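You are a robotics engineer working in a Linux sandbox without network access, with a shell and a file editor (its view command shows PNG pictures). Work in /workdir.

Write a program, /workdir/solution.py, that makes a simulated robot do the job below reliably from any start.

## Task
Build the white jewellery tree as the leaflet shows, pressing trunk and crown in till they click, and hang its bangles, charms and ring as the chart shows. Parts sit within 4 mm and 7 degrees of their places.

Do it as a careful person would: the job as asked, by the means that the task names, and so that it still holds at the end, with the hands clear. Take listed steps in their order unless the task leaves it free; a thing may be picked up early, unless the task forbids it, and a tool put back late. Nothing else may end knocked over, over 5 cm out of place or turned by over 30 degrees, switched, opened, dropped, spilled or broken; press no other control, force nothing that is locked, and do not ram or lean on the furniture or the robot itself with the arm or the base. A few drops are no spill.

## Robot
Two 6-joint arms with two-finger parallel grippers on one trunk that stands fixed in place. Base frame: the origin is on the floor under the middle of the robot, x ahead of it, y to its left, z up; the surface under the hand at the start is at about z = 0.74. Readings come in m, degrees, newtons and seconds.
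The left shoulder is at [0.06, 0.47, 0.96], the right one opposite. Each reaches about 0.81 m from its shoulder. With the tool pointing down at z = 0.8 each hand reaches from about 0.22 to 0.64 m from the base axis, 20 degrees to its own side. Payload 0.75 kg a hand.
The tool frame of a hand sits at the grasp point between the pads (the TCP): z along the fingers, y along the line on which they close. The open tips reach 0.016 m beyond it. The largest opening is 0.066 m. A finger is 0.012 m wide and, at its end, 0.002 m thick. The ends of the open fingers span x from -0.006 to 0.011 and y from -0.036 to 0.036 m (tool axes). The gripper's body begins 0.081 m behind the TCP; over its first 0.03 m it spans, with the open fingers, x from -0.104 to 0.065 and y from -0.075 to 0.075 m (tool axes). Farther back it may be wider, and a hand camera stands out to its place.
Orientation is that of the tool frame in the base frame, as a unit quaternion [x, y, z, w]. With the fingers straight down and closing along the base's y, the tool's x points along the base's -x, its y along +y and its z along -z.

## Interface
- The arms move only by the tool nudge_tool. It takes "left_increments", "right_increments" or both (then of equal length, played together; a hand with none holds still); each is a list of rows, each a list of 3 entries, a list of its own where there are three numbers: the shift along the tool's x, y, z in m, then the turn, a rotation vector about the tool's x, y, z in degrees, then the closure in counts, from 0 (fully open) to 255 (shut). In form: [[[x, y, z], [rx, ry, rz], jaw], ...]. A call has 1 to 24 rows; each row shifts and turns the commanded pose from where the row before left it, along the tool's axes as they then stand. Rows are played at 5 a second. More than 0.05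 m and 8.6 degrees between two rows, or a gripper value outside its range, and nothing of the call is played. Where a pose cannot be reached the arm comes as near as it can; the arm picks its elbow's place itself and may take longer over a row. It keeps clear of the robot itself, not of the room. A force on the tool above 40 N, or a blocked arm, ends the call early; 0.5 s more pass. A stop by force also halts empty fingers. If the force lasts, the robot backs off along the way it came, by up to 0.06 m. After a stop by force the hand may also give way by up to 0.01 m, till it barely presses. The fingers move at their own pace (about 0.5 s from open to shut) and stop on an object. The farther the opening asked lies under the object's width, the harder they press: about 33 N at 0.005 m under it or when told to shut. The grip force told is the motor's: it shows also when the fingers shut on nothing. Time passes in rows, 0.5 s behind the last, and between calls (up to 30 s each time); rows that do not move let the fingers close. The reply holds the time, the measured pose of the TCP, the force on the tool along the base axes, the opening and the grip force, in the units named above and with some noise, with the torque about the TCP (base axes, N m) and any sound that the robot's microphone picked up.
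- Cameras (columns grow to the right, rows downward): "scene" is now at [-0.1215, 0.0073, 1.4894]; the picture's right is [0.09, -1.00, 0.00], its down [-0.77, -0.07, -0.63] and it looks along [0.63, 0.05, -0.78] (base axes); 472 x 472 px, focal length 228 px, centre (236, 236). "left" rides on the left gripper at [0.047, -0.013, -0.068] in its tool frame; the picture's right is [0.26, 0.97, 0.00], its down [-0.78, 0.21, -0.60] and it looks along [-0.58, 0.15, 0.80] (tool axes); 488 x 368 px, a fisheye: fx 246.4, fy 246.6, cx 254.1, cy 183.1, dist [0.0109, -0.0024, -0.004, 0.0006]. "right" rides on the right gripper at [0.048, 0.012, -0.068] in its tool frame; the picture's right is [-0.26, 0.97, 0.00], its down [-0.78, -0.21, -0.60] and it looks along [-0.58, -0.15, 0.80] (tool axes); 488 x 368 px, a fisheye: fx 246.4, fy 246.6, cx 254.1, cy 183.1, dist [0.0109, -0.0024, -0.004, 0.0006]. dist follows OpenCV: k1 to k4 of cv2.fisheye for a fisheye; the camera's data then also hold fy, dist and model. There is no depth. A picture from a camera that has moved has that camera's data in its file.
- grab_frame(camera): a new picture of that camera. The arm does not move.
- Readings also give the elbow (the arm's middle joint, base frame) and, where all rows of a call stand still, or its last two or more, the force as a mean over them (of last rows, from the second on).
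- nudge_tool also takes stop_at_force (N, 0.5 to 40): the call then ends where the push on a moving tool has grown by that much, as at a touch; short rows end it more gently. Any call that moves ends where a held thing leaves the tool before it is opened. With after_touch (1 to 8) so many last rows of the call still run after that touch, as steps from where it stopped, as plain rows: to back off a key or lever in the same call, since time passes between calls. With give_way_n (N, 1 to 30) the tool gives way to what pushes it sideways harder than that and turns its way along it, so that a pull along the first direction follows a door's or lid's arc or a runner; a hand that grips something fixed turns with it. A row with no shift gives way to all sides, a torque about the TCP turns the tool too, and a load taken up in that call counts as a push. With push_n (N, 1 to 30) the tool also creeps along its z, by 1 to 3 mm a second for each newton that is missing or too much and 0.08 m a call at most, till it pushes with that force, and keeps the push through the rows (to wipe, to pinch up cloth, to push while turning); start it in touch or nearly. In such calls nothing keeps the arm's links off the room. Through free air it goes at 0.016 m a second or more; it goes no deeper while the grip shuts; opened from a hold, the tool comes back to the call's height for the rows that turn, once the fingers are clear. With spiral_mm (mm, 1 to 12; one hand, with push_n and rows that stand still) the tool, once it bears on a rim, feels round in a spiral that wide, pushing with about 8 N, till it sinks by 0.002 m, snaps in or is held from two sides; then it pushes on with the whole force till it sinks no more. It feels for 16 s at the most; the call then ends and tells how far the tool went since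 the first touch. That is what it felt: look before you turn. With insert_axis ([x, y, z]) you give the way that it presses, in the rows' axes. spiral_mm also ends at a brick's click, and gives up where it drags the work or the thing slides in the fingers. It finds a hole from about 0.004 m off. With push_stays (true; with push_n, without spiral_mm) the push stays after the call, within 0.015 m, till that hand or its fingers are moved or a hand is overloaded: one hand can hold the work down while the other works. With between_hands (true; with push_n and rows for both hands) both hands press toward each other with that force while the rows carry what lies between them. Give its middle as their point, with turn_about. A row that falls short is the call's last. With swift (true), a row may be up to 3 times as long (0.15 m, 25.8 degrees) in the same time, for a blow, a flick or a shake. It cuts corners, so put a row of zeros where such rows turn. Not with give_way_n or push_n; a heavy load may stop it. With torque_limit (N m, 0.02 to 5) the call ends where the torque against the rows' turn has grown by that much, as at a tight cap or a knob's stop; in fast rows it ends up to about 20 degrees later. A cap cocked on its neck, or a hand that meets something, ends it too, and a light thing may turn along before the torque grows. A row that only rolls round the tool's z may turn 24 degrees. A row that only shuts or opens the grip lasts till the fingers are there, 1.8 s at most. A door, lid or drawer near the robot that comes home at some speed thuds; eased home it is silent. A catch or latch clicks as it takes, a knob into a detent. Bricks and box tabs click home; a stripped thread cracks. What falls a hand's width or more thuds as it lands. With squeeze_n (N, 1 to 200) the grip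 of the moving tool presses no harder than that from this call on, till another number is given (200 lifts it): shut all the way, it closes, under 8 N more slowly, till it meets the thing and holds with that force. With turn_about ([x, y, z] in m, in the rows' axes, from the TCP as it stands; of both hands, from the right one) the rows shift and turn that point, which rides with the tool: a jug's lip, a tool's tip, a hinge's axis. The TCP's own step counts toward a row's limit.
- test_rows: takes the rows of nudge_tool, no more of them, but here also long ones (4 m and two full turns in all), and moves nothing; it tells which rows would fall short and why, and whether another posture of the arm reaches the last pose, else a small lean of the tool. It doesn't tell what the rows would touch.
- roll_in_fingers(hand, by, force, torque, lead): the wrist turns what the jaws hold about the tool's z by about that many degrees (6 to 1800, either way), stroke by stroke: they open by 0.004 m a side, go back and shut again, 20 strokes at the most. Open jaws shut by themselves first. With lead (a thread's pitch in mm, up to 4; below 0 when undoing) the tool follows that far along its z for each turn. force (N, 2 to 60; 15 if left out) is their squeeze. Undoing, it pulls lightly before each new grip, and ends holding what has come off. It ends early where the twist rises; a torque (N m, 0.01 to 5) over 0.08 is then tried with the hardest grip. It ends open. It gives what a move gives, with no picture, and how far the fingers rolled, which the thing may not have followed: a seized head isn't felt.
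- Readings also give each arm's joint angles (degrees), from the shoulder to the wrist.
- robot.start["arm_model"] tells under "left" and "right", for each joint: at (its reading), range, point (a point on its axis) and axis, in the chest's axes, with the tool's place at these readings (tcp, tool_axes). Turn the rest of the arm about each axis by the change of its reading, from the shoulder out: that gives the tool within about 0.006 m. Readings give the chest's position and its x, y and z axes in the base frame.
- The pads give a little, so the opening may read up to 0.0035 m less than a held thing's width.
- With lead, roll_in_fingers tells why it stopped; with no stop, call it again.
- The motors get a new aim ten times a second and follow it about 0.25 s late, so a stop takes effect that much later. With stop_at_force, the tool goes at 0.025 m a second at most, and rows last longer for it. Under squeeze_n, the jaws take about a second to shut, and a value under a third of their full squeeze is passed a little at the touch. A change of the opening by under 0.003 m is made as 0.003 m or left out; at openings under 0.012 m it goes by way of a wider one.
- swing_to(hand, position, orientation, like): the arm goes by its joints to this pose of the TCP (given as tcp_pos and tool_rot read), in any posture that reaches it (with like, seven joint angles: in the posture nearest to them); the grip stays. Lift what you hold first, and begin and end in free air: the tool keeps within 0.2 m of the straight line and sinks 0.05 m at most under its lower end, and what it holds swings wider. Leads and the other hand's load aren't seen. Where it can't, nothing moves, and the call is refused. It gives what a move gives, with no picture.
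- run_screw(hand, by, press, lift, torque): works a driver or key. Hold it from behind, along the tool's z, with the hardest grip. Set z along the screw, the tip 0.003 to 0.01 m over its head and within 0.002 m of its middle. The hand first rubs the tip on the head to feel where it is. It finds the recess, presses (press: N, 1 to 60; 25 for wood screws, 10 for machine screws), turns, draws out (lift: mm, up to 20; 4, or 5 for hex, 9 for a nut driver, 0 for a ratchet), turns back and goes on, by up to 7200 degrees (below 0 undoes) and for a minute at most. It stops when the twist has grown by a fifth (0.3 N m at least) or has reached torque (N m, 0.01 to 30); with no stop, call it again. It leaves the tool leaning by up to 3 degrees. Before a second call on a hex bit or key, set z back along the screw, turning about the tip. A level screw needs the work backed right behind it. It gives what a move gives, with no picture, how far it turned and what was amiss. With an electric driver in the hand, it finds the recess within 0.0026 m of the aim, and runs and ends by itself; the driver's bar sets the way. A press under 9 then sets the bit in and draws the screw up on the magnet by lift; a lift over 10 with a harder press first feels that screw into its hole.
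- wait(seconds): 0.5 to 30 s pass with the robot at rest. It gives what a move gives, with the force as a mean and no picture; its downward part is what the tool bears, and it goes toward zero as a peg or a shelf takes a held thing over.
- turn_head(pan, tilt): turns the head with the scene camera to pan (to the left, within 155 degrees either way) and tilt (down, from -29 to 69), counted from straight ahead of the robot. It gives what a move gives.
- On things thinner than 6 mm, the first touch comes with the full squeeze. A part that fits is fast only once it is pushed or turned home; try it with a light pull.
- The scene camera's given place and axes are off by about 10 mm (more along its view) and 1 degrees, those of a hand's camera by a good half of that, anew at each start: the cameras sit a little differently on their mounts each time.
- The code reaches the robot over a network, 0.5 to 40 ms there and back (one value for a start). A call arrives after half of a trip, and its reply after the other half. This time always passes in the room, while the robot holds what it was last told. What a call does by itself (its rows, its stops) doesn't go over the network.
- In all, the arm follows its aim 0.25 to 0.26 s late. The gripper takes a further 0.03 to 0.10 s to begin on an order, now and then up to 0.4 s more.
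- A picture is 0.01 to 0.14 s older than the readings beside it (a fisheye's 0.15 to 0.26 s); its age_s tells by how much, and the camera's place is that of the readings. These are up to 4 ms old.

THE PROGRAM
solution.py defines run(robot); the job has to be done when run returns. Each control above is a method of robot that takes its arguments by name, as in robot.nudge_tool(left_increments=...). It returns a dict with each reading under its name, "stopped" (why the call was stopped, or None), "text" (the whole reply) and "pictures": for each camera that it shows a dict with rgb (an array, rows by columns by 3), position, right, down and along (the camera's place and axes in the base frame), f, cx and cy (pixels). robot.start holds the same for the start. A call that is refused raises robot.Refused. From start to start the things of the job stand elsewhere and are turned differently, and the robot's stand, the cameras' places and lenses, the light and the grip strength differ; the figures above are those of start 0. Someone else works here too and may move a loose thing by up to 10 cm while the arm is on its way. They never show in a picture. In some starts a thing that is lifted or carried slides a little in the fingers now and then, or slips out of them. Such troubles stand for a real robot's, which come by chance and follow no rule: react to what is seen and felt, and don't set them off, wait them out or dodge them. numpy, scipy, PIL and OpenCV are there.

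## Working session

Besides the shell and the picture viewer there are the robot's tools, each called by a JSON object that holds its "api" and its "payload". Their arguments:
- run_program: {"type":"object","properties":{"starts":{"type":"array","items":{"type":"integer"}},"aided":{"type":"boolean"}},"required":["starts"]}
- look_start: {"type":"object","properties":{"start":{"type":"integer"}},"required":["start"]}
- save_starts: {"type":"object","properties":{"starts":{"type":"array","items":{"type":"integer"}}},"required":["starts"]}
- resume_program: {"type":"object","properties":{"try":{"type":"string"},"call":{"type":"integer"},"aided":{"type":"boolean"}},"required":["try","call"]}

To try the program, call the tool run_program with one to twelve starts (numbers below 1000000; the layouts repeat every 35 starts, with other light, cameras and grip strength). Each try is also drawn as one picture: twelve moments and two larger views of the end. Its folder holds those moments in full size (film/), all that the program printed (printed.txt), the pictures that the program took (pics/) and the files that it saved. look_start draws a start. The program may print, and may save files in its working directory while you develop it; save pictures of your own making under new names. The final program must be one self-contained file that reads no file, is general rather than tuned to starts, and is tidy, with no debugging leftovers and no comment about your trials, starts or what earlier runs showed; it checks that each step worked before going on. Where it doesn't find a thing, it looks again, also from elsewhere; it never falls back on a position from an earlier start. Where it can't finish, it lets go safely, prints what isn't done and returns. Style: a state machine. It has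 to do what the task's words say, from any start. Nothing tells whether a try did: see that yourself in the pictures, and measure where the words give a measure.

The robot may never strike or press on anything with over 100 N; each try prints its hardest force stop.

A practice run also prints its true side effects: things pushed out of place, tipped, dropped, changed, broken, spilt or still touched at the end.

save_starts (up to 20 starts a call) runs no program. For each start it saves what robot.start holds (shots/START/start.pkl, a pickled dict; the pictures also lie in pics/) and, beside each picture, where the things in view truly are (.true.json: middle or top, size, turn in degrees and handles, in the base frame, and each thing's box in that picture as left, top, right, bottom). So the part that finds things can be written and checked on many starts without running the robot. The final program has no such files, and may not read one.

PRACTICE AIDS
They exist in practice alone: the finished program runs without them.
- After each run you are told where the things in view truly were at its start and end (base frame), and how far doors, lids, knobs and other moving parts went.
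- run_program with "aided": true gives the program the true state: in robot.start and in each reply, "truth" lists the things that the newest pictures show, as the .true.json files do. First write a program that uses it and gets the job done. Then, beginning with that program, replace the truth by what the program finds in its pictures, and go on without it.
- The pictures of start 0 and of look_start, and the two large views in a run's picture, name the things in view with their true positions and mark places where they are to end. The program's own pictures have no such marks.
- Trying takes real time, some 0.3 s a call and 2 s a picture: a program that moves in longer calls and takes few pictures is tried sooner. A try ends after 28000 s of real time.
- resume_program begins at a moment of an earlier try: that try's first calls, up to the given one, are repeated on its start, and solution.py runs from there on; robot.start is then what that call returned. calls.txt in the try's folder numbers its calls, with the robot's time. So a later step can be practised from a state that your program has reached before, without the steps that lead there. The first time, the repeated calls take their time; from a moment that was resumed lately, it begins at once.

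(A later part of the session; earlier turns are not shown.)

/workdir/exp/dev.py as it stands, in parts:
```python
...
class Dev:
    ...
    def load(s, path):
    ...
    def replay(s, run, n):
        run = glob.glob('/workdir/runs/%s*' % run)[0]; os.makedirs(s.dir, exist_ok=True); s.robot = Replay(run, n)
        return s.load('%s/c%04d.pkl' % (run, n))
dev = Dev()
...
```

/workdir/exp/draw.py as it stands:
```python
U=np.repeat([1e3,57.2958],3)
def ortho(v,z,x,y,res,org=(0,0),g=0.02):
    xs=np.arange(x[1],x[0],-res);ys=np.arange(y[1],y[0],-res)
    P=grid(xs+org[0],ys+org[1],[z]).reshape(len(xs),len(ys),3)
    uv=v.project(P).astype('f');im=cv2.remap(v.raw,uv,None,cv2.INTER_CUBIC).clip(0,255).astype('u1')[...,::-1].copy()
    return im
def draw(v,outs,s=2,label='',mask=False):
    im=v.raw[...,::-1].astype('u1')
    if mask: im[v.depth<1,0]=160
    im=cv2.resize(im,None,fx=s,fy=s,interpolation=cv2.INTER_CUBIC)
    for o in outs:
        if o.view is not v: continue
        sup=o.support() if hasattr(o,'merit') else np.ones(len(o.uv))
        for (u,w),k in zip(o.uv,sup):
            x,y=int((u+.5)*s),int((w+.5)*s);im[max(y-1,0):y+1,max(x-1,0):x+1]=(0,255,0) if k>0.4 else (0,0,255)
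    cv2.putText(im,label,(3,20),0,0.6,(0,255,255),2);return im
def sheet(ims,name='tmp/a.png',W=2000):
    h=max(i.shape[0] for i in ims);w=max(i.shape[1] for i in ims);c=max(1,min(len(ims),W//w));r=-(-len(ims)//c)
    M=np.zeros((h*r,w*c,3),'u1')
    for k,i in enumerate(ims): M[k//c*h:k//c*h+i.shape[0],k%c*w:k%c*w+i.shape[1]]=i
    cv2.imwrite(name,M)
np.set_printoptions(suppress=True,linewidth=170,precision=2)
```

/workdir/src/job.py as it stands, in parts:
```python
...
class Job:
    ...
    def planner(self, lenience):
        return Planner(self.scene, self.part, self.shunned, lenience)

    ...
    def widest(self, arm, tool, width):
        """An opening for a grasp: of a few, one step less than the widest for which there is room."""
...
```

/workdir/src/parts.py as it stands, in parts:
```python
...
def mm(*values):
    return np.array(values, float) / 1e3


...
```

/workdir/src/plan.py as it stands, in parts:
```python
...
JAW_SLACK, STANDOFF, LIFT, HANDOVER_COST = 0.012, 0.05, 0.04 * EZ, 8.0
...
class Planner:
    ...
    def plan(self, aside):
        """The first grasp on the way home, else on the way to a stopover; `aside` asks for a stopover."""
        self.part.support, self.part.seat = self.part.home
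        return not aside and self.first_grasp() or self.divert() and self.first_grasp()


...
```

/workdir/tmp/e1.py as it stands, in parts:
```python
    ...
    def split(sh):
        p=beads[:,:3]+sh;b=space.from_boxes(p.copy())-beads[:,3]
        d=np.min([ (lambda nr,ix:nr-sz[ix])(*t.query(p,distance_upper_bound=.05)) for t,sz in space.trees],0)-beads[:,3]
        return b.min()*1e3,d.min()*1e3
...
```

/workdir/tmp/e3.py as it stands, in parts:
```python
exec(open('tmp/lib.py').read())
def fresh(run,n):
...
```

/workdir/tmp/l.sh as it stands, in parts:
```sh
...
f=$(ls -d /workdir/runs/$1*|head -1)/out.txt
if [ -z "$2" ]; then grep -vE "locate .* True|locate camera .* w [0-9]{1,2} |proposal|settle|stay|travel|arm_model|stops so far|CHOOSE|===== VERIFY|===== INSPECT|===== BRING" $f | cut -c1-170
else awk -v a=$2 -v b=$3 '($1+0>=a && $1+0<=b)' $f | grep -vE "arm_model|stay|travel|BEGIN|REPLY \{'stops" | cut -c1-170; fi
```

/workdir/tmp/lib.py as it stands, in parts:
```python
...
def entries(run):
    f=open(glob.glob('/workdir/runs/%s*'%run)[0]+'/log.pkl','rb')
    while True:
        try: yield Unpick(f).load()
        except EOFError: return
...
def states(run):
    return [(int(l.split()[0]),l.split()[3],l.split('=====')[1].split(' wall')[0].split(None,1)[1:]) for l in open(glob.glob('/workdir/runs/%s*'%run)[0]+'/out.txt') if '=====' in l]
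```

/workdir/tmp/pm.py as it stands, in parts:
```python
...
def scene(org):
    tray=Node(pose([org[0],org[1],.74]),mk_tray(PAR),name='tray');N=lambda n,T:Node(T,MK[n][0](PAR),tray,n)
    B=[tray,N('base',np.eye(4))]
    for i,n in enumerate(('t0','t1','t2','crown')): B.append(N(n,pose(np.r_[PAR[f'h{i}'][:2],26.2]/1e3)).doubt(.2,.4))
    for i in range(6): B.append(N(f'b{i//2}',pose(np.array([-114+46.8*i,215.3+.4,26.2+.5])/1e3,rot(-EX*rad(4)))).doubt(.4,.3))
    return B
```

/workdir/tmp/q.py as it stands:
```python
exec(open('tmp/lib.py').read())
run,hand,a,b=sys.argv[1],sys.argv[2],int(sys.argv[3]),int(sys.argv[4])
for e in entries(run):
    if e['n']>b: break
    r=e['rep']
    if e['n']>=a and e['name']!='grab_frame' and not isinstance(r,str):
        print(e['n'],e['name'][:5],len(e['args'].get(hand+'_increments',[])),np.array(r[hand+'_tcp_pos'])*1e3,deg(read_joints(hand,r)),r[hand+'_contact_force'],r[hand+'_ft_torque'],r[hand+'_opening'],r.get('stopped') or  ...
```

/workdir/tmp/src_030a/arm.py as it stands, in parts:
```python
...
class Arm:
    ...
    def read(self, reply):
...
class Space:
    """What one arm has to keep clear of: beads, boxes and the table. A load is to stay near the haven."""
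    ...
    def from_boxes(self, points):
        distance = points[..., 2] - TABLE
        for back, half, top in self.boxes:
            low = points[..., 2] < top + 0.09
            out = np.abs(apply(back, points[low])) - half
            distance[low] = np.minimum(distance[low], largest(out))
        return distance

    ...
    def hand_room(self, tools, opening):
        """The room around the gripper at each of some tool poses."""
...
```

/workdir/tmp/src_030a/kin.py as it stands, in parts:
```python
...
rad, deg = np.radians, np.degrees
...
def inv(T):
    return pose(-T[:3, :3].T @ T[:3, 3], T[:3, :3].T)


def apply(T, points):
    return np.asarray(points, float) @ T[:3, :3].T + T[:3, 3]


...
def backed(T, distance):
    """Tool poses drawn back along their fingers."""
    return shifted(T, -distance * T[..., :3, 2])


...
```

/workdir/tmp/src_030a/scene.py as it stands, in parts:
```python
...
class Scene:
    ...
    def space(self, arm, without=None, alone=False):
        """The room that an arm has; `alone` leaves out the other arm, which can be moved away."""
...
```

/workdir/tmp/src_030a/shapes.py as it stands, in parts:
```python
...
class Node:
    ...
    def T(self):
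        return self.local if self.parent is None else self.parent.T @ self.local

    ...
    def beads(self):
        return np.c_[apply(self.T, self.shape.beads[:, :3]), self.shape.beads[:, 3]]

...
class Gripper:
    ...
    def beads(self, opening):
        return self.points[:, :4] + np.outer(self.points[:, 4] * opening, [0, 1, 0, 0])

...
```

```bash
cd /workdir && export OMP_NUM_THREADS=1 OPENBLAS_NUM_THREADS=1 && cat > tmp/t1.py <<'EOF'
exec(open('tmp/lib.py').read())
for run in sys.argv[1:]:
    d=glob.glob('runs/%s*'%run)[0];print(run)
    last=None
    for l in open(d+'/out.txt'):
        if '===== CHOOSE' in l or '===== BRING' in l:
            n=int(l.split()[0]);job=dev.replay(run,n)
            e=np.array([np.r_[a.errors[:2]*1e3,deg(a.errors[5])] for a in job.scene.arms])
            print(n,l.split('=====')[1].split('wall')[0][:24].ljust(24),e.round(1).tolist(),(job.scene.foot.local[:2,3]*1e3).round(1))
EOF
python3 tmp/t1.py 031_start109
```

```text
031_start109
62  CHOOSE                  [[11.6, -3.4, -0.2], [6.2, -1.2, 0.1]] [55.3 -0.1]
92  BRING spur              [[11.5, -3.5, -0.2], [6.2, -1.2, 0.1]] [55.4  0.2]
127  CHOOSE spur             [[11.3, -3.2, -0.2], [6.3, -1.3, 0.1]] [55.2 -0.1]
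150  BRING long trunk        [[11.4, -2.7, -0.2], [6.3, -1.2, 0.1]] [55.4  0.1]
189  CHOOSE long trunk       [[11.5, -2.9, -0.2], [6.5, -1.1, 0.1]] [55. -0.]
213  BRING medium trunk      [[11.6, -2.5, -0.2], [6.5, -1.2, 0.1]] [55.2  0.1]
257  CHOOSE medium trunk     [[11.6, -2.7, -0.2], [6.4, -1.2, 0.1]] [55.  0.]
285  BRING short trunk       [[11.6, -2.6, -0.2], [6.3, -1.1, 0.1]] [55.   0.1]
322  CHOOSE short trunk      [[11.6, -2.6, -0.2], [6.3, -1.0, 0.1]] [54.9  0.1]
369  BRING crown             [[11.5, -2.8, -0.2], [6.4, -1.1, 0.1]] [55.1 -0.1]
396  CHOOSE crown            [[11.6, -2.7, -0.2], [6.4, -1.1, 0.1]] [55.3 -0. ]
492  BRING long right bough  [[11.6, -2.9, -0.2], [6.4, -1.1, 0.1]] [55.3 -0. ]
536  CHOOSE long right bough [[11.6, -2.9, -0.2], [6.5, -1.1, 0.1]] [55.5  0.2]
558  BRING long left bough   [[11.6, -2.8, -0.2], [6.5, -1.1, 0.1]] [55.4  0.2]
600  CHOOSE long left bough  [[11.6, -2.8, -0.2], [6.4, -1.1, 0.1]] [55.3 -0.3]
622  BRING green ring        [[11.6, -2.8, -0.2], [6.5, -1.1, 0.1]] [55.4 -0.2]
648  CHOOSE green ring       [[11.6, -2.8, -0.2], [6.5, -1.1, 0.1]] [55.4 -0.3]
693  BRING medium right boug [[11.7, -2.8, -0.2], [6.4, -1.1, 0.1]] [55.5 -0.1]
732  CHOOSE medium right bou [[11.7, -2.8, -0.2], [6.4, -1.1, 0.1]] [55.3  0.1]
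762  BRING medium left bough [[11.7, -2.8, -0.2], [6.4, -1.1, 0.1]] [55.2  0.1]
835  CHOOSE medium left boug [[11.7, -2.8, -0.2], [6.3, -1.2, 0.1]] [57.5 -0.3]
880  BRING short right bough [[11.6, -2.8, -0.2], [6.3, -1.2, 0.1]] [60.8  0.4]
941  CHOOSE short right boug [[11.6, -2.8, -0.2], [6.3, -1.2, 0.1]] [61.5  0.3]
970  BRING short left bough  [[11.6, -2.9, -0.2], [6.2, -1.2, 0.1]] [61.4  0.2]
980  BRING short left bough  [[11.6, -2.9, -0.2], [6.2, -1.2, 0.1]] [61.3  0.2]
1014  CHOOSE short left bough [[11.6, -2.9, -0.2], [6.3, -1.1, 0.1]] [61.1  0.1]
1035  BRING spur              [[11.6, -2.9, -0.2], [6.3, -1.1, 0.1]] [61.3  0.2]
1076  CHOOSE spur             [[11.6, -2.9, -0.2], [6.4, -1.1, 0.1]] [61.5  0.4]
1092  BRING green ring        [[11.6, -2.8, -0.2], [6.4, -1.1, 0.1]] [61.5  0.5]
1121  CHOOSE green ring       [[11.6, -2.8, -0.2], [6.4, -1.1, 0.1]] [61.5  0.3]
1173  BRING teal bangle       [[11.6, -2.9, -0.2], [6.5, -1.2, 0.1]] [61.4  0.1]
1197  CHOOSE teal bangle      [[11.6, -2.9, -0.2], [6.5, -1.2, 0.1]] [61.4  0.2]
1215  BRING purple bangle     [[11.6, -2.9, -0.2], [6.5, -1.2, 0.1]] [61.5  0.1]
1239  CHOOSE purple bangle    [[11.6, -2.9, -0.2], [6.5, -1.2, 0.1]] [61.4  0.2]
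1273  BRING yellow bangle     [[11.6, -2.9, -0.2], [6.4, -1.2, 0.1]] [61.2  0.3]
1301  CHOOSE yellow bangle    [[11.6, -2.9, -0.2], [6.4, -1.2, 0.1]] [61.3  0.2]
1318  BRING red bangle        [[11.6, -2.9, -0.2], [6.5, -1.2, 0.1]] [61.3  0.3]
1343  CHOOSE red bangle       [[11.6, -2.9, -0.2], [6.5, -1.2, 0.1]] [61.5  0.3]
1381  BRING orange bangle     [[11.6, -2.9, -0.2], [6.5, -1.2, 0.1]] [61.4  0.3]
1405  CHOOSE orange bangle    [[11.7, -2.8, -0.2], [6.5, -1.2, 0.1]] [61.2 -0.1]
1426  BRING blue bangle       [[11.7, -2.8, -0.2], [6.5, -1.2, 0.1]] [61.3  0.1]
1449  CHOOSE blue bangle      [[11.7, -2.8, -0.2], [6.5, -1.2, 0.1]] [61.2  0. ]
1493  BRING square charm      [[11.7, -2.8, -0.2], [6.5, -1.1, 0.1]] [61.3  0.3]
1530  CHOOSE square charm     [[11.7, -2.9, -0.2], [6.5, -1.1, 0.1]] [61.2  0.3]
1549  BRING heart charm       [[11.7, -2.9, -0.2], [6.5, -1.2, 0.1]] [61.1  0.2]
1580  CHOOSE heart charm      [[11.7, -2.9, -0.2], [6.5, -1.2, 0.1]] [61.   0.1]
1601  CHOOSE                  [[11.6, -2.9, -0.2], [6.5, -1.2, 0.1]] [61.3  0. ]
```

```bash
cd /workdir && awk '$1>=762 && $1<=882' runs/031_start109/out.txt | grep -E "=====| at |drawn|plan|grip|stay|travel|VERIFY|pass|locate camera" | awk '{ if ($3=="locate") {n++; if ($1>834) print substr($0,1,105)} else print substr($0,1,150)}' | sed 's/ wall.*//' | head -120
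```

```text
 762 1248.7 ===== BRING medium left bough
 765 1257.9 stay left [27.1  27.   88.35 79.48 21.33 -0.74] [ 0.01 -0.11 -0.17  0.04 -0.13 -0.15] [ 1.  1. -1.] [ 0.15 -0.26 -0.97] miss 2.6
 768 1264.7 stay right [ 65.19  53.58  66.99  64.87 -59.46 -94.22] [ 0.01 -0.26  0.15  0.35  0.25 -0.25] [-1.  1. -1.] [-0.15 -0.34 -0.91] miss 0.7
 768 1264.7 ===== INSERT medium left bough
 770 1264.7 at [ 1.63  0.63 25.3 ] tilt 3.1 -1.3 0.0
 774 1267.3 at [-0.1  -0.3  18.39] tilt 0.6 2.6 0.0
 777 1268.8 at [-0.44 -0.55 16.49] tilt 0.9 2.1 0.0
 780 1270.3 at [-0.41  0.01 14.04] tilt 1.0 1.5 0.0
 783 1273.1 at [ 1.14  0.11 12.06] tilt 4.0 3.8 0.0
 786 1275.8 at [ 0.28 -0.07 10.32] tilt 2.2 1.7 0.0
 789 1276.9 at [ 0.15 -0.26  8.04] tilt 2.8 3.3 0.0
 792 1278.1 at [ 0.42 -0.29  7.83] tilt 3.4 5.1 1.0
 795 1280.8 at [ 0.3  -0.49  7.37] tilt 3.2 6.3 2.0
 798 1283.4 at [ 0.32 -0.37  7.02] tilt 2.6 7.2 3.0
 801 1285.8 at [ 0.32 -0.4   6.66] tilt 2.2 8.3 4.0
 804 1288.2 at [ 0.3 -0.4  6.1] tilt 1.9 8.1 5.0
 807 1290.5 at [ 0.29 -0.37  5.61] tilt 2.7 10.0 6.0
 810 1293.3 at [ 0.46 -0.33  5.1 ] tilt 2.3 11.8 3.0
 813 1295.9 at [-0.13 -0.13  4.7 ] tilt 3.5 9.4 4.0
 816 1298.6 at [ 0.68 -0.35  3.8 ] tilt 2.0 11.3 5.0
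 819 1300.0 at [-0.31 -0.03  3.6 ] tilt 3.9 11.5 6.0
 822 1302.7 at [ 0.12 -0.22  2.85] tilt 2.7 11.2 7.0
 825 1305.4 at [ 0.03 -0.24  2.18] tilt 2.3 11.2 8.0
 828 1308.1 at [-0.13 -0.19  1.4 ] tilt 2.5 11.4 5.0
 828 1308.1 ===== RELEASE medium left bough
 831 1312.3 travel left [27.03 26.58 89.7  72.8  19.28  6.38] [-0.05  0.19 -0.31 -1.8   0.31  1.82] [-1. -1.  1.] [-0.15 -2.67  0.11] miss 1.8
 832 1314.1 travel left [25.87 21.04 94.85 72.21 20.4   6.44] [-0.1   0.22 -0.23 -0.93  0.3   0.75] [-1. -1.  1.] [-0.15 -2.55  0.11] miss 1.8
 833 1315.0 ===== VERIFY medium left bough
 835 1315.0 locate camera blur 0.4 share 0.65 w 229 True  [-0.42  0.48 -0.03  0.05  0.05  0.01] [0.29 0.2
 835 1315.0 VERIFY medium left bough True True [-0.16 -0.27  0.24] [ 0.14  0.03  0.24 -1.35  0.64 -0.36]
 835 1315.0 ===== CHOOSE medium left bough
 835 1315.0 ===== PICK short right bough
 835 1315.0 plan left (19.2, 1) 0.0 home [ 0.  0. 40.]
 837 1326.7 stay left [ 25.53  52.47  49.11  -8.88  81.38 116.12] [-0.14  0.3   0.08  0.09 -0.38 -0.38] [ 1. -1. -1.] [ 0.15 -2.89 -0.85] miss 3.7
 838 1326.7 locate camera blur 1.0 share 0.85 w 194 True  [ 0.38  0.3  -0.14 -0.01 -0.09 -0.05] [0.32 0.2
 839 1328.5 travel left [ 24.83  54.37  50.88  -8.13  77.85 116.77] [ 0.    0.14 -0.13 -0.15  0.1  -0.54] [-1.  1.  1.] [-0.15 -0.31  0.14] miss 0.8
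 840 1328.5 locate camera blur 0.5 share 0.88 w 172 True  [ 0.23  0.02 -0.2  -0.   -0.04  0.01] [0.26 0.2
 841 1330.0 travel left [ 24.53  55.53  52.51  -8.37  74.98 117.  ] [-0.08  0.1  -0.2   0.07  0.32 -0.77] [-1.  1.  1.] [-0.15 -0.31  0.15] miss 0.8
 842 1331.5 grip left 0.0135 0.0148 33.1 [-0.04 -0.9  12.38]
 842 1331.5 ===== DRAW short right bough
 843 1332.4 drawn [-0.17 -0.03  2.55] 0.0 [16.9, -6.5, -2.5]
 844 1333.4 drawn [-0.65  0.28  4.29] 0.2 [7.4, -3.5, -5.8]
 845 1334.3 drawn [-0.41  0.37  6.25] 0.2 [7.2, -2.8, -4.7]
 846 1335.2 drawn [-0.44  0.25  8.61] 0.1 [9.0, -3.7, -4.9]
 847 1336.2 drawn [-0.66  0.29 10.02] 0.2 [6.7, -2.1, -4.7]
 848 1338.3 drawn [ 0.19  0.9  15.64] 0.1 [7.2, -3.6, -2.5]
 849 1339.8 travel left [ 24.44  52.51  50.26  -8.06  80.34 115.14] [-0.12  0.11  0.08 -0.03 -0.53  0.09] [-1. -1. -1.] [-0.15 -2.89 -0.85] miss 2.3
 850 1340.8 ===== INSPECT short right bough
 853 1349.3 stay right [ -6. -20.  95.   0.  80.   0.] [ 0.02  0.09 -0.09  0.13 -0.19 -0.1 ] [-1. -1. -1.] [-0.15 -1.45 -0.93] miss 1.3
 855 1359.7 stay left [ 60.74  38.24  63.11 -19.39  53.68  24.38] [-0.07 -0.06 -0.25  0.18  0.18 -0.27] [-1.  1. -1.] [-0.15 -0.3  -0.94] miss 2.0
 857 1367.5 stay right [  29.85   39.79  120.79  148.28   91.01 -125.81] [-0.04 -0.09 -0.12 -0.29 -0.09  0.12] [1. 1. 1.] [ 0.15 -0.18  0.2 ] miss 1.0
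 858 1367.5 locate camera blur 0.8 share 0.71 w 502 True  [-2.23 -1.15 -0.99 -0.15  0.4  -0.12] [0.31 0.3
 859 1367.5 locate camera blur 0.7 share 0.61 w 282 True  [ 0.65  0.18 -0.59  0.27  0.03  0.14] [0.48 0.4
 859 1367.5 ===== HAND_OVER short right bough
 859 1367.5 pass 16.9 [ 62.  44.  59. -22.  45.  24.] [ 21.  36. 100.  91.  75. 110.]
 861 1375.2 stay right [ -6. -20.  95.   0.  80.   0.] [ 0.08  0.03 -0.07 -0.    0.3   0.12] [-1. -1. -1.] [-0.15 -1.45 -0.93] miss 0.9
 862 1377.0 stay left [ 62.48  44.02  59.48 -22.49  45.17  23.96] [-0.22 -0.16 -0.2   0.5   0.43 -0.34] [ 1.  1. -1.] [ 0.15 -0.33 -0.96] miss 2.7
 864 1384.0 stay right [ 15.09  33.92 100.67  86.66  79.34 111.12] [-0.   -0.01 -0.06 -0.28 -0.14 -0.2 ] [ 1.  1. -1.] [ 0.15 -0.19 -0.72] miss 0.7
 865 1384.0 locate camera blur 0.5 share 0.81 w 365 True  [ 0.29 -0.03 -0.1  -0.06 -0.05  0.08] [0.28 0.2
 866 1384.0 locate camera blur 0.7 share 0.68 w 173 True  [-0.18 -0.45  0.49 -0.12  0.03 -0.07] [0.47 0.4
 867 1386.0 travel right [ 18.8   35.56  99.15  89.38  77.12 111.46] [-0.02  0.21 -0.36 -0.38  0.11 -0.24] [ 1.  1. -1.] [ 0.15 -0.2  -0.73] miss 0.9
 868 1386.0 locate camera blur 0.2 share 0.79 w 365 True  [ 0.07  0.07  0.01  0.02 -0.01  0.03] [0.2  0.2
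 869 1386.0 locate camera blur 0.3 share 0.69 w 182 True  [ 0.12 -0.03  0.31 -0.13 -0.08  0.02] [0.34 0.2
 870 1387.7 travel right [ 21.18  36.96  97.88  91.4   76.   111.28] [-0.04 -0.04 -0.08 -0.51 -0.09 -0.08] [ 1.  1. -1.] [ 0.15 -0.21 -0.74] miss 1.0
 871 1389.2 grip right 0.0066 0.007 32.5 [ 0.75 34.3  26.13]
 873 1392.0 travel left [ 62.81  40.64  62.18 -22.16  45.97  23.98] [-0.12  0.13  0.02  0.35  0.03 -0.47] [ 1. -1.  1.] [ 0.15 -2.92  0.11] miss 2.1
 874 1393.8 travel left [ 63.89  35.83  65.86 -22.4   47.44  24.67] [-0.1  -0.04  0.21  0.2  -0.07 -0.17] [ 1. -1.  1.] [ 0.15 -2.84  0.11] miss 1.5
 875 1394.7 ===== INSPECT short right bough
 876 1397.4 stay right [  4.37  37.99 100.27  83.67  83.81  83.87] [ 0.05 -0.16  0.21 -0.15 -0.24 -0.03] [-1.  1.  1.] [-0.15 -0.19  0.19] miss 0.9
 877 1401.4 stay left [ 61.01  44.32  58.63 -11.44  19.37 104.69] [-0.1  -0.2  -0.    0.85  0.13 -0.58] [-1.  1. -1.] [-0.15 -0.36 -1.02] miss 2.0
 879 1402.7 locate camera blur 0.7 share 0.76 w 290 True  [-0.06  0.1  -0.09 -0.03  0.01  0.02] [0.37 0.3
 880 1402.7 locate camera blur 0.6 share 0.71 w 252 True  [-0.01  0.12 -0.1   0.06  0.05 -0.05] [0.32 0.3
 880 1402.7 ===== BRING short right bough
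 881 1409.4 stay right [ 26.87  48.76  62.59 115.86  58.15 144.39] [ 0.01 -0.05  0.13 -0.17 -0.24 -0.  ] [1. 1. 1.] [ 0.15 -0.34  0.11] miss 1.1
```

View /workdir/runs/031_start109/film.png

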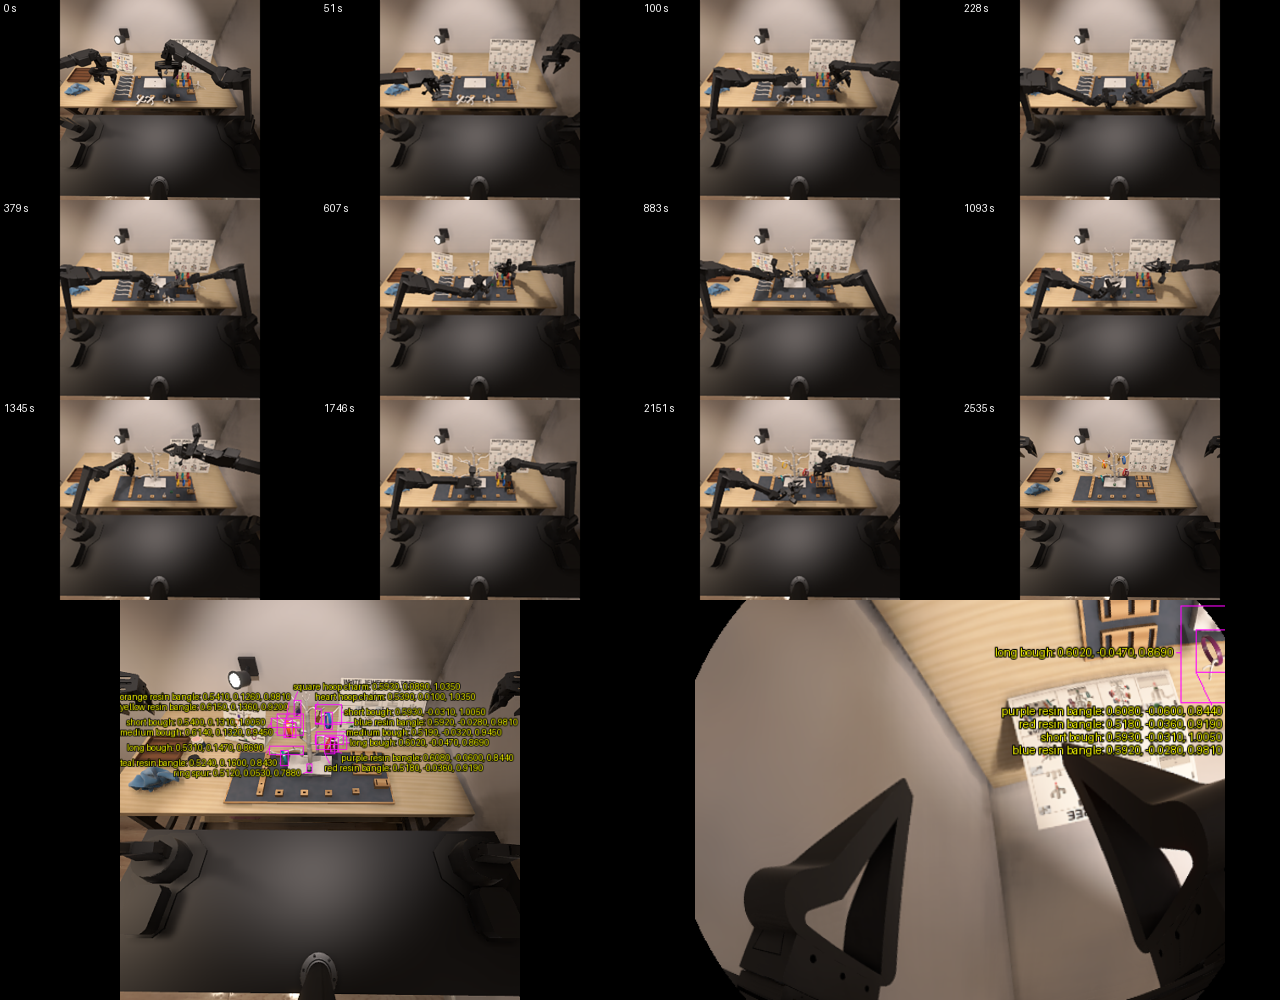

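```bash
cd /workdir; python3 -c "
import json,glob
for f in glob.glob('shots/4/pics/*scene.true.json')[:1]:
    d=json.load(open(f)); d=d if isinstance(d,list) else d.get('things',d)
    print([t['name'] for t in d])"
```

```text
['long bough', 'purple resin bangle', 'long bough', 'teal resin bangle', 'medium bough', 'red resin bangle', 'medium bough', 'yellow resin bangle', 'short bough', 'blue resin bangle', 'short bough', 'orange resin bangle', 'heart hoop charm', 'square hoop charm', 'ring spur', 'green resin ring']
```

```bash
cd /workdir && export OMP_NUM_THREADS=1 OPENBLAS_NUM_THREADS=1 && python3 tmp/q.py 031_start171 left 908 915 | cut -c1-200; awk '$1>=913 && $1<=945' runs/031_start171/out.txt | grep -E "=====|plan|grip|green|travel" | cut -c1-160; python3 - <<'EOF'
import cv2,glob,numpy as np
fs=sorted(glob.glob('/workdir/runs/031_start171/v09[0-3]*green_ring.jpg'));print(fs)
ims=[cv2.imread(f)[:,:976] for f in fs if f[-19:-15] in ('0909','0911')]
cv2.imwrite('/workdir/tmp/a.png',cv2.resize(np.hstack(ims),None,fx=.8,fy=.8))
EOF
```

```text
908 nudge 18 [273.3 -67.2 801.6] [ 63.73  40.8   84.95  28.51  29.15 126.82] [3.8, -5.2, -0.5] [0.14, 0.14, -0.07] 0.0508 
910 nudge 6 [270.7 -82.6 773.3] [ 64.81  46.21  80.49  28.13  28.2  127.72] [-2.6, 8.7, 3.6] [0.12, 0.16, -0.09] 0.0508 
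912 nudge 4 [274.3 -94.9 766.8] [ 65.12  48.74  77.22  27.81  27.64 128.5 ] [-3.2, 11.0, 10.6] [0.17, -0.05, -0.02] 0.0504 
913 nudge 2 [273.9 -94.8 766.9] [ 65.15  48.76  77.03  27.51  28.01 128.61] [-2.0, 3.9, -0.5] [-0.15, -0.13, 0.06] 0.0508 
914 nudge 9 [272.6 -68.2 801.4] [ 63.82  40.95  84.7   28.49  29.31 126.88] [3.9, -8.9, -6.0] [-0.14, -0.14, 0.15] 0.0508 
915 nudge 2 [273.  -68.5 801.6] [ 63.81  40.95  84.72  28.58  29.13 126.7 ] [0.4, -1.0, -0.9] [-0.09, -0.09, 0.06] 0.0508 
 913 1381.7 ===== RECOVER green ring wall 2470 cpu 214 mem 254
 914 1384.0 travel left [ 63.76  40.89  84.75  28.35  29.26 126.96] [ 0.06  0.06 -0.05  0.14  0.05 -0.07] [-1. -1.  1.] [-0.15 -2.73  0.14] miss 0.9
 915 1385.0 ===== FIND green ring wall 2473 cpu 214 mem 254
 921 1397.7 locate green ring blur 3.7 share 0.51 w 117 True  [ 0.1  -0.48 -0.08  4.04  9.53  0.19] [0.1  0.09 0.26 1.09 1.34 4.  ] |
 921 1397.7 ===== PICK green ring wall 2486 cpu 215 mem 254
 921 1397.7 plan right (6.0, 0) 0.0 home [ 0.  0. 40.]
 925 1416.1 locate green ring blur 1.8 share 0.63 w 49 True  [-0.43  0.4   0.89 -0.46 -2.54 -0.01] [0.2  0.2  0.65 0.98 1.02 4.12] |
 926 1417.8 travel right [ 49.29  24.95 124.9   75.32  20.68  69.57] [ 0.28  0.01 -0.   -0.02  0.09  0.14] [ 1.  1. -1.] [ 0.15 -0.12 -0.66] miss 2.3
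 927 1417.8 locate green ring blur 2.3 share 0.71 w 62 True  [ 0.45  0.15  0.46 -1.19  5.56  0.01] [0.12 0.17 0.47 0.79 0.77 4.24] |
 928 1419.2 travel right [ 50.37  28.5  123.3   81.13  19.74  64.41] [ 0.11 -0.19 -0.11 -0.81  0.25  0.8 ] [ 1.  1. -1.] [ 0.15 -0.13 -0.65] miss 2.1
 931 1422.6 grip right 0.0238 0.025 32.2 [ 0.19 -0.16  4.43]
 931 1422.6 ===== LIFT green ring wall 2513 cpu 220 mem 254
 932 1424.7 travel right [ 50.32  21.53 123.39  65.14  22.13  81.04] [-0.01 -0.06  0.21 -0.53 -0.33  0.47] [ 0. -1.  1.] [ 0.   -2.08  0.18] miss 2.1
 933 1425.6 ===== INSPECT green ring wall 2516 cpu 220 mem 254
 939 1439.3 locate green ring blur 4.1 share 0.51 w 80 True  [ 0.46  1.14  0.13  1.82 -0.3   0.21] [0.08 0.07 0.32 0.65 0.64 2.99] |
 939 1439.3 ===== BRING green ring wall 2535 cpu 221 mem 254
['/workdir/runs/031_start171/v0904_green_ring.jpg', '/workdir/runs/031_start171/v0909_green_ring.jpg', '/workdir/runs/031_start171/v0911_green_ring.jpg', '/workdir/runs/031_start171/v0921_green_ring.jpg', '/workdir/runs/031_start171/v0925_green_ring.jpg', '/workdir/runs/031_start171/v0927_green_ring.jpg', '/workdir/runs/031_start171/v0939_green_ring.jpg']
```

View /workdir/tmp/a.png

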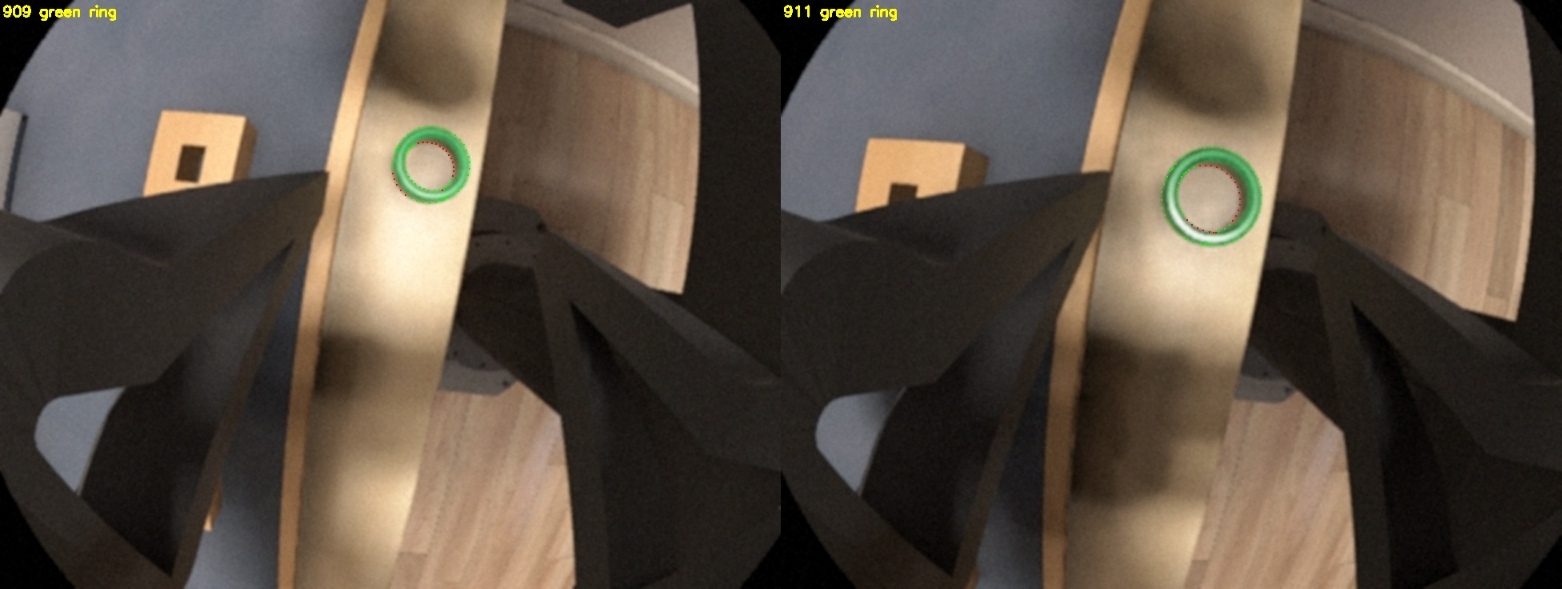

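```bash
cd /workdir && export OMP_NUM_THREADS=1 OPENBLAS_NUM_THREADS=1 && cat > tmp/e7.py <<'EOF'
exec(open('tmp/lib.py').read())
job=dev.replay('031_start171',904);sc=job.scene;part=job.part
print('ring',apply(inv(sc.tray.T),part.T[:3,3])*1e3)
arm,grasp,q,_=job.planner(0).plan(False);tool=part.T@grasp['T'];print(arm.hand,dev.cost,grasp['width'],(inv(sc.tray.T)@tool)[:3]*[1,1,1,1e3])
tools=np.array([backed(tool,b) for b in (0,0.015,0.03)])
for o in grasp['width']+JAW_SLACK+mm(-12,0,6,14,20):
    sp=sc.space(arm,part);h=arm.gripper.beads(o);P=apply(tool,h[:,:3]);d=sp.from_boxes(P)-h[:,3];k=d.argmin()
    print('%.0f'%(o*1e3),sp.hand_room(tools,o)*1e3,Space(arm,part.beads,[]).hand_room(tools,o)*1e3,apply(inv(sc.tray.T),P[k])*1e3,h[k]*1e3)
print(job.widest(arm,tool,grasp['width']))
print(sc.tray.shape.boxes[0]*1e3 if hasattr(sc.tray.shape.boxes[0],'shape') else sc.tray.shape.boxes[0])
EOF
python3 tmp/e7.py; sed -n '/^class Gripper/,$p' src/shapes.py
```

```text
ring [-186.16  -99.42    4.9 ]
left (5.6, 0) 0.025 [[  -0.04   -1.     -0.02 -185.84]
 [  -0.87    0.04   -0.5   -92.08]
 [   0.5     0.     -0.87   15.63]]
25 [-6.42 -1.17  4.86] [ 0.02  3.82 17.69] [-171.6   -98.21    0.9 ] [ -2.6 -14.5  15.5   0. ]
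37 [-6.42 -1.17  4.86] [ 0.9   6.39 17.69] [-165.6   -98.47    0.9 ] [ -2.6 -20.5  15.5   0. ]
43 [-6.42 -1.17  4.86] [ 0.9   8.01 17.69] [-158.29  -91.6     7.05] [ -5.75 -27.5    6.58   0.  ]
51 [-6.42 -1.17  4.86] [ 0.9  11.72 18.49] [-154.3   -91.78    7.05] [ -5.75 -31.5    6.58   0.  ]
57 [-6.42 -1.17  4.86] [ 0.9  13.89 18.73] [-156.04 -108.78    6.6 ] [  8.8 -30.5  15.5   0. ]
0.051000000000000004
[  0.    0.    5.5 160.  370.    5.5]
class Gripper:
    """The gripper's bulk in the tool frame: convex pieces, and points on them."""

    def __init__(self, hand):
        flip = np.array([1, -1, 1])
        pieces = [(FINGER, 1, 0), (FINGER * flip, -1, 0), (KNUCKLE, 1, 1), (KNUCKLE * flip, -1, 1),
                  (RAIL, 0, 3), (HOUSING, 0, 4), (BRACKET, 0, 4), (LENS_BOX * [1, SIDE[hand], 1], 0, 3)]
        self.corners = [(corners, slide) for corners, slide, _ in pieces]
        planes, points = [], []
        for corners, slide, margin in pieces:
            faces = np.unique(ConvexHull(corners).equations.round(6), axis=0)
            planes.append(np.c_[faces[:, :3], faces[:, 3] - margin / 1e3, -faces[:, 1] * slide / 2])
            spread = skin(corners, 0.007 if margin == 0 else 0.014)
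            points.append(np.c_[spread, np.tile([margin / 1e3, slide / 2], (len(spread), 1))])
        self.starts = np.cumsum([0] + [len(p) for p in planes[:-1]])
        self.planes, self.points = np.vstack(planes).astype(np.float32), np.vstack(points)

    def beads(self, opening):
        return self.points[:, :4] + np.outer(self.points[:, 4] * opening, [0, 1, 0, 0])

    def pieces(self, opening):
        return [corners + EY * slide * opening / 2 for corners, slide in self.corners]

    def distance(self, points, opening):
        """A lower bound on the distance of points in the tool frame from the gripper."""
        terms = np.empty((5, len(points)), np.float32)
        terms[:3], terms[3], terms[4] = points.T, 1, opening
        return np.min([(planes @ terms).max(0) for planes in np.split(self.planes, self.starts[1:])], 0)
```

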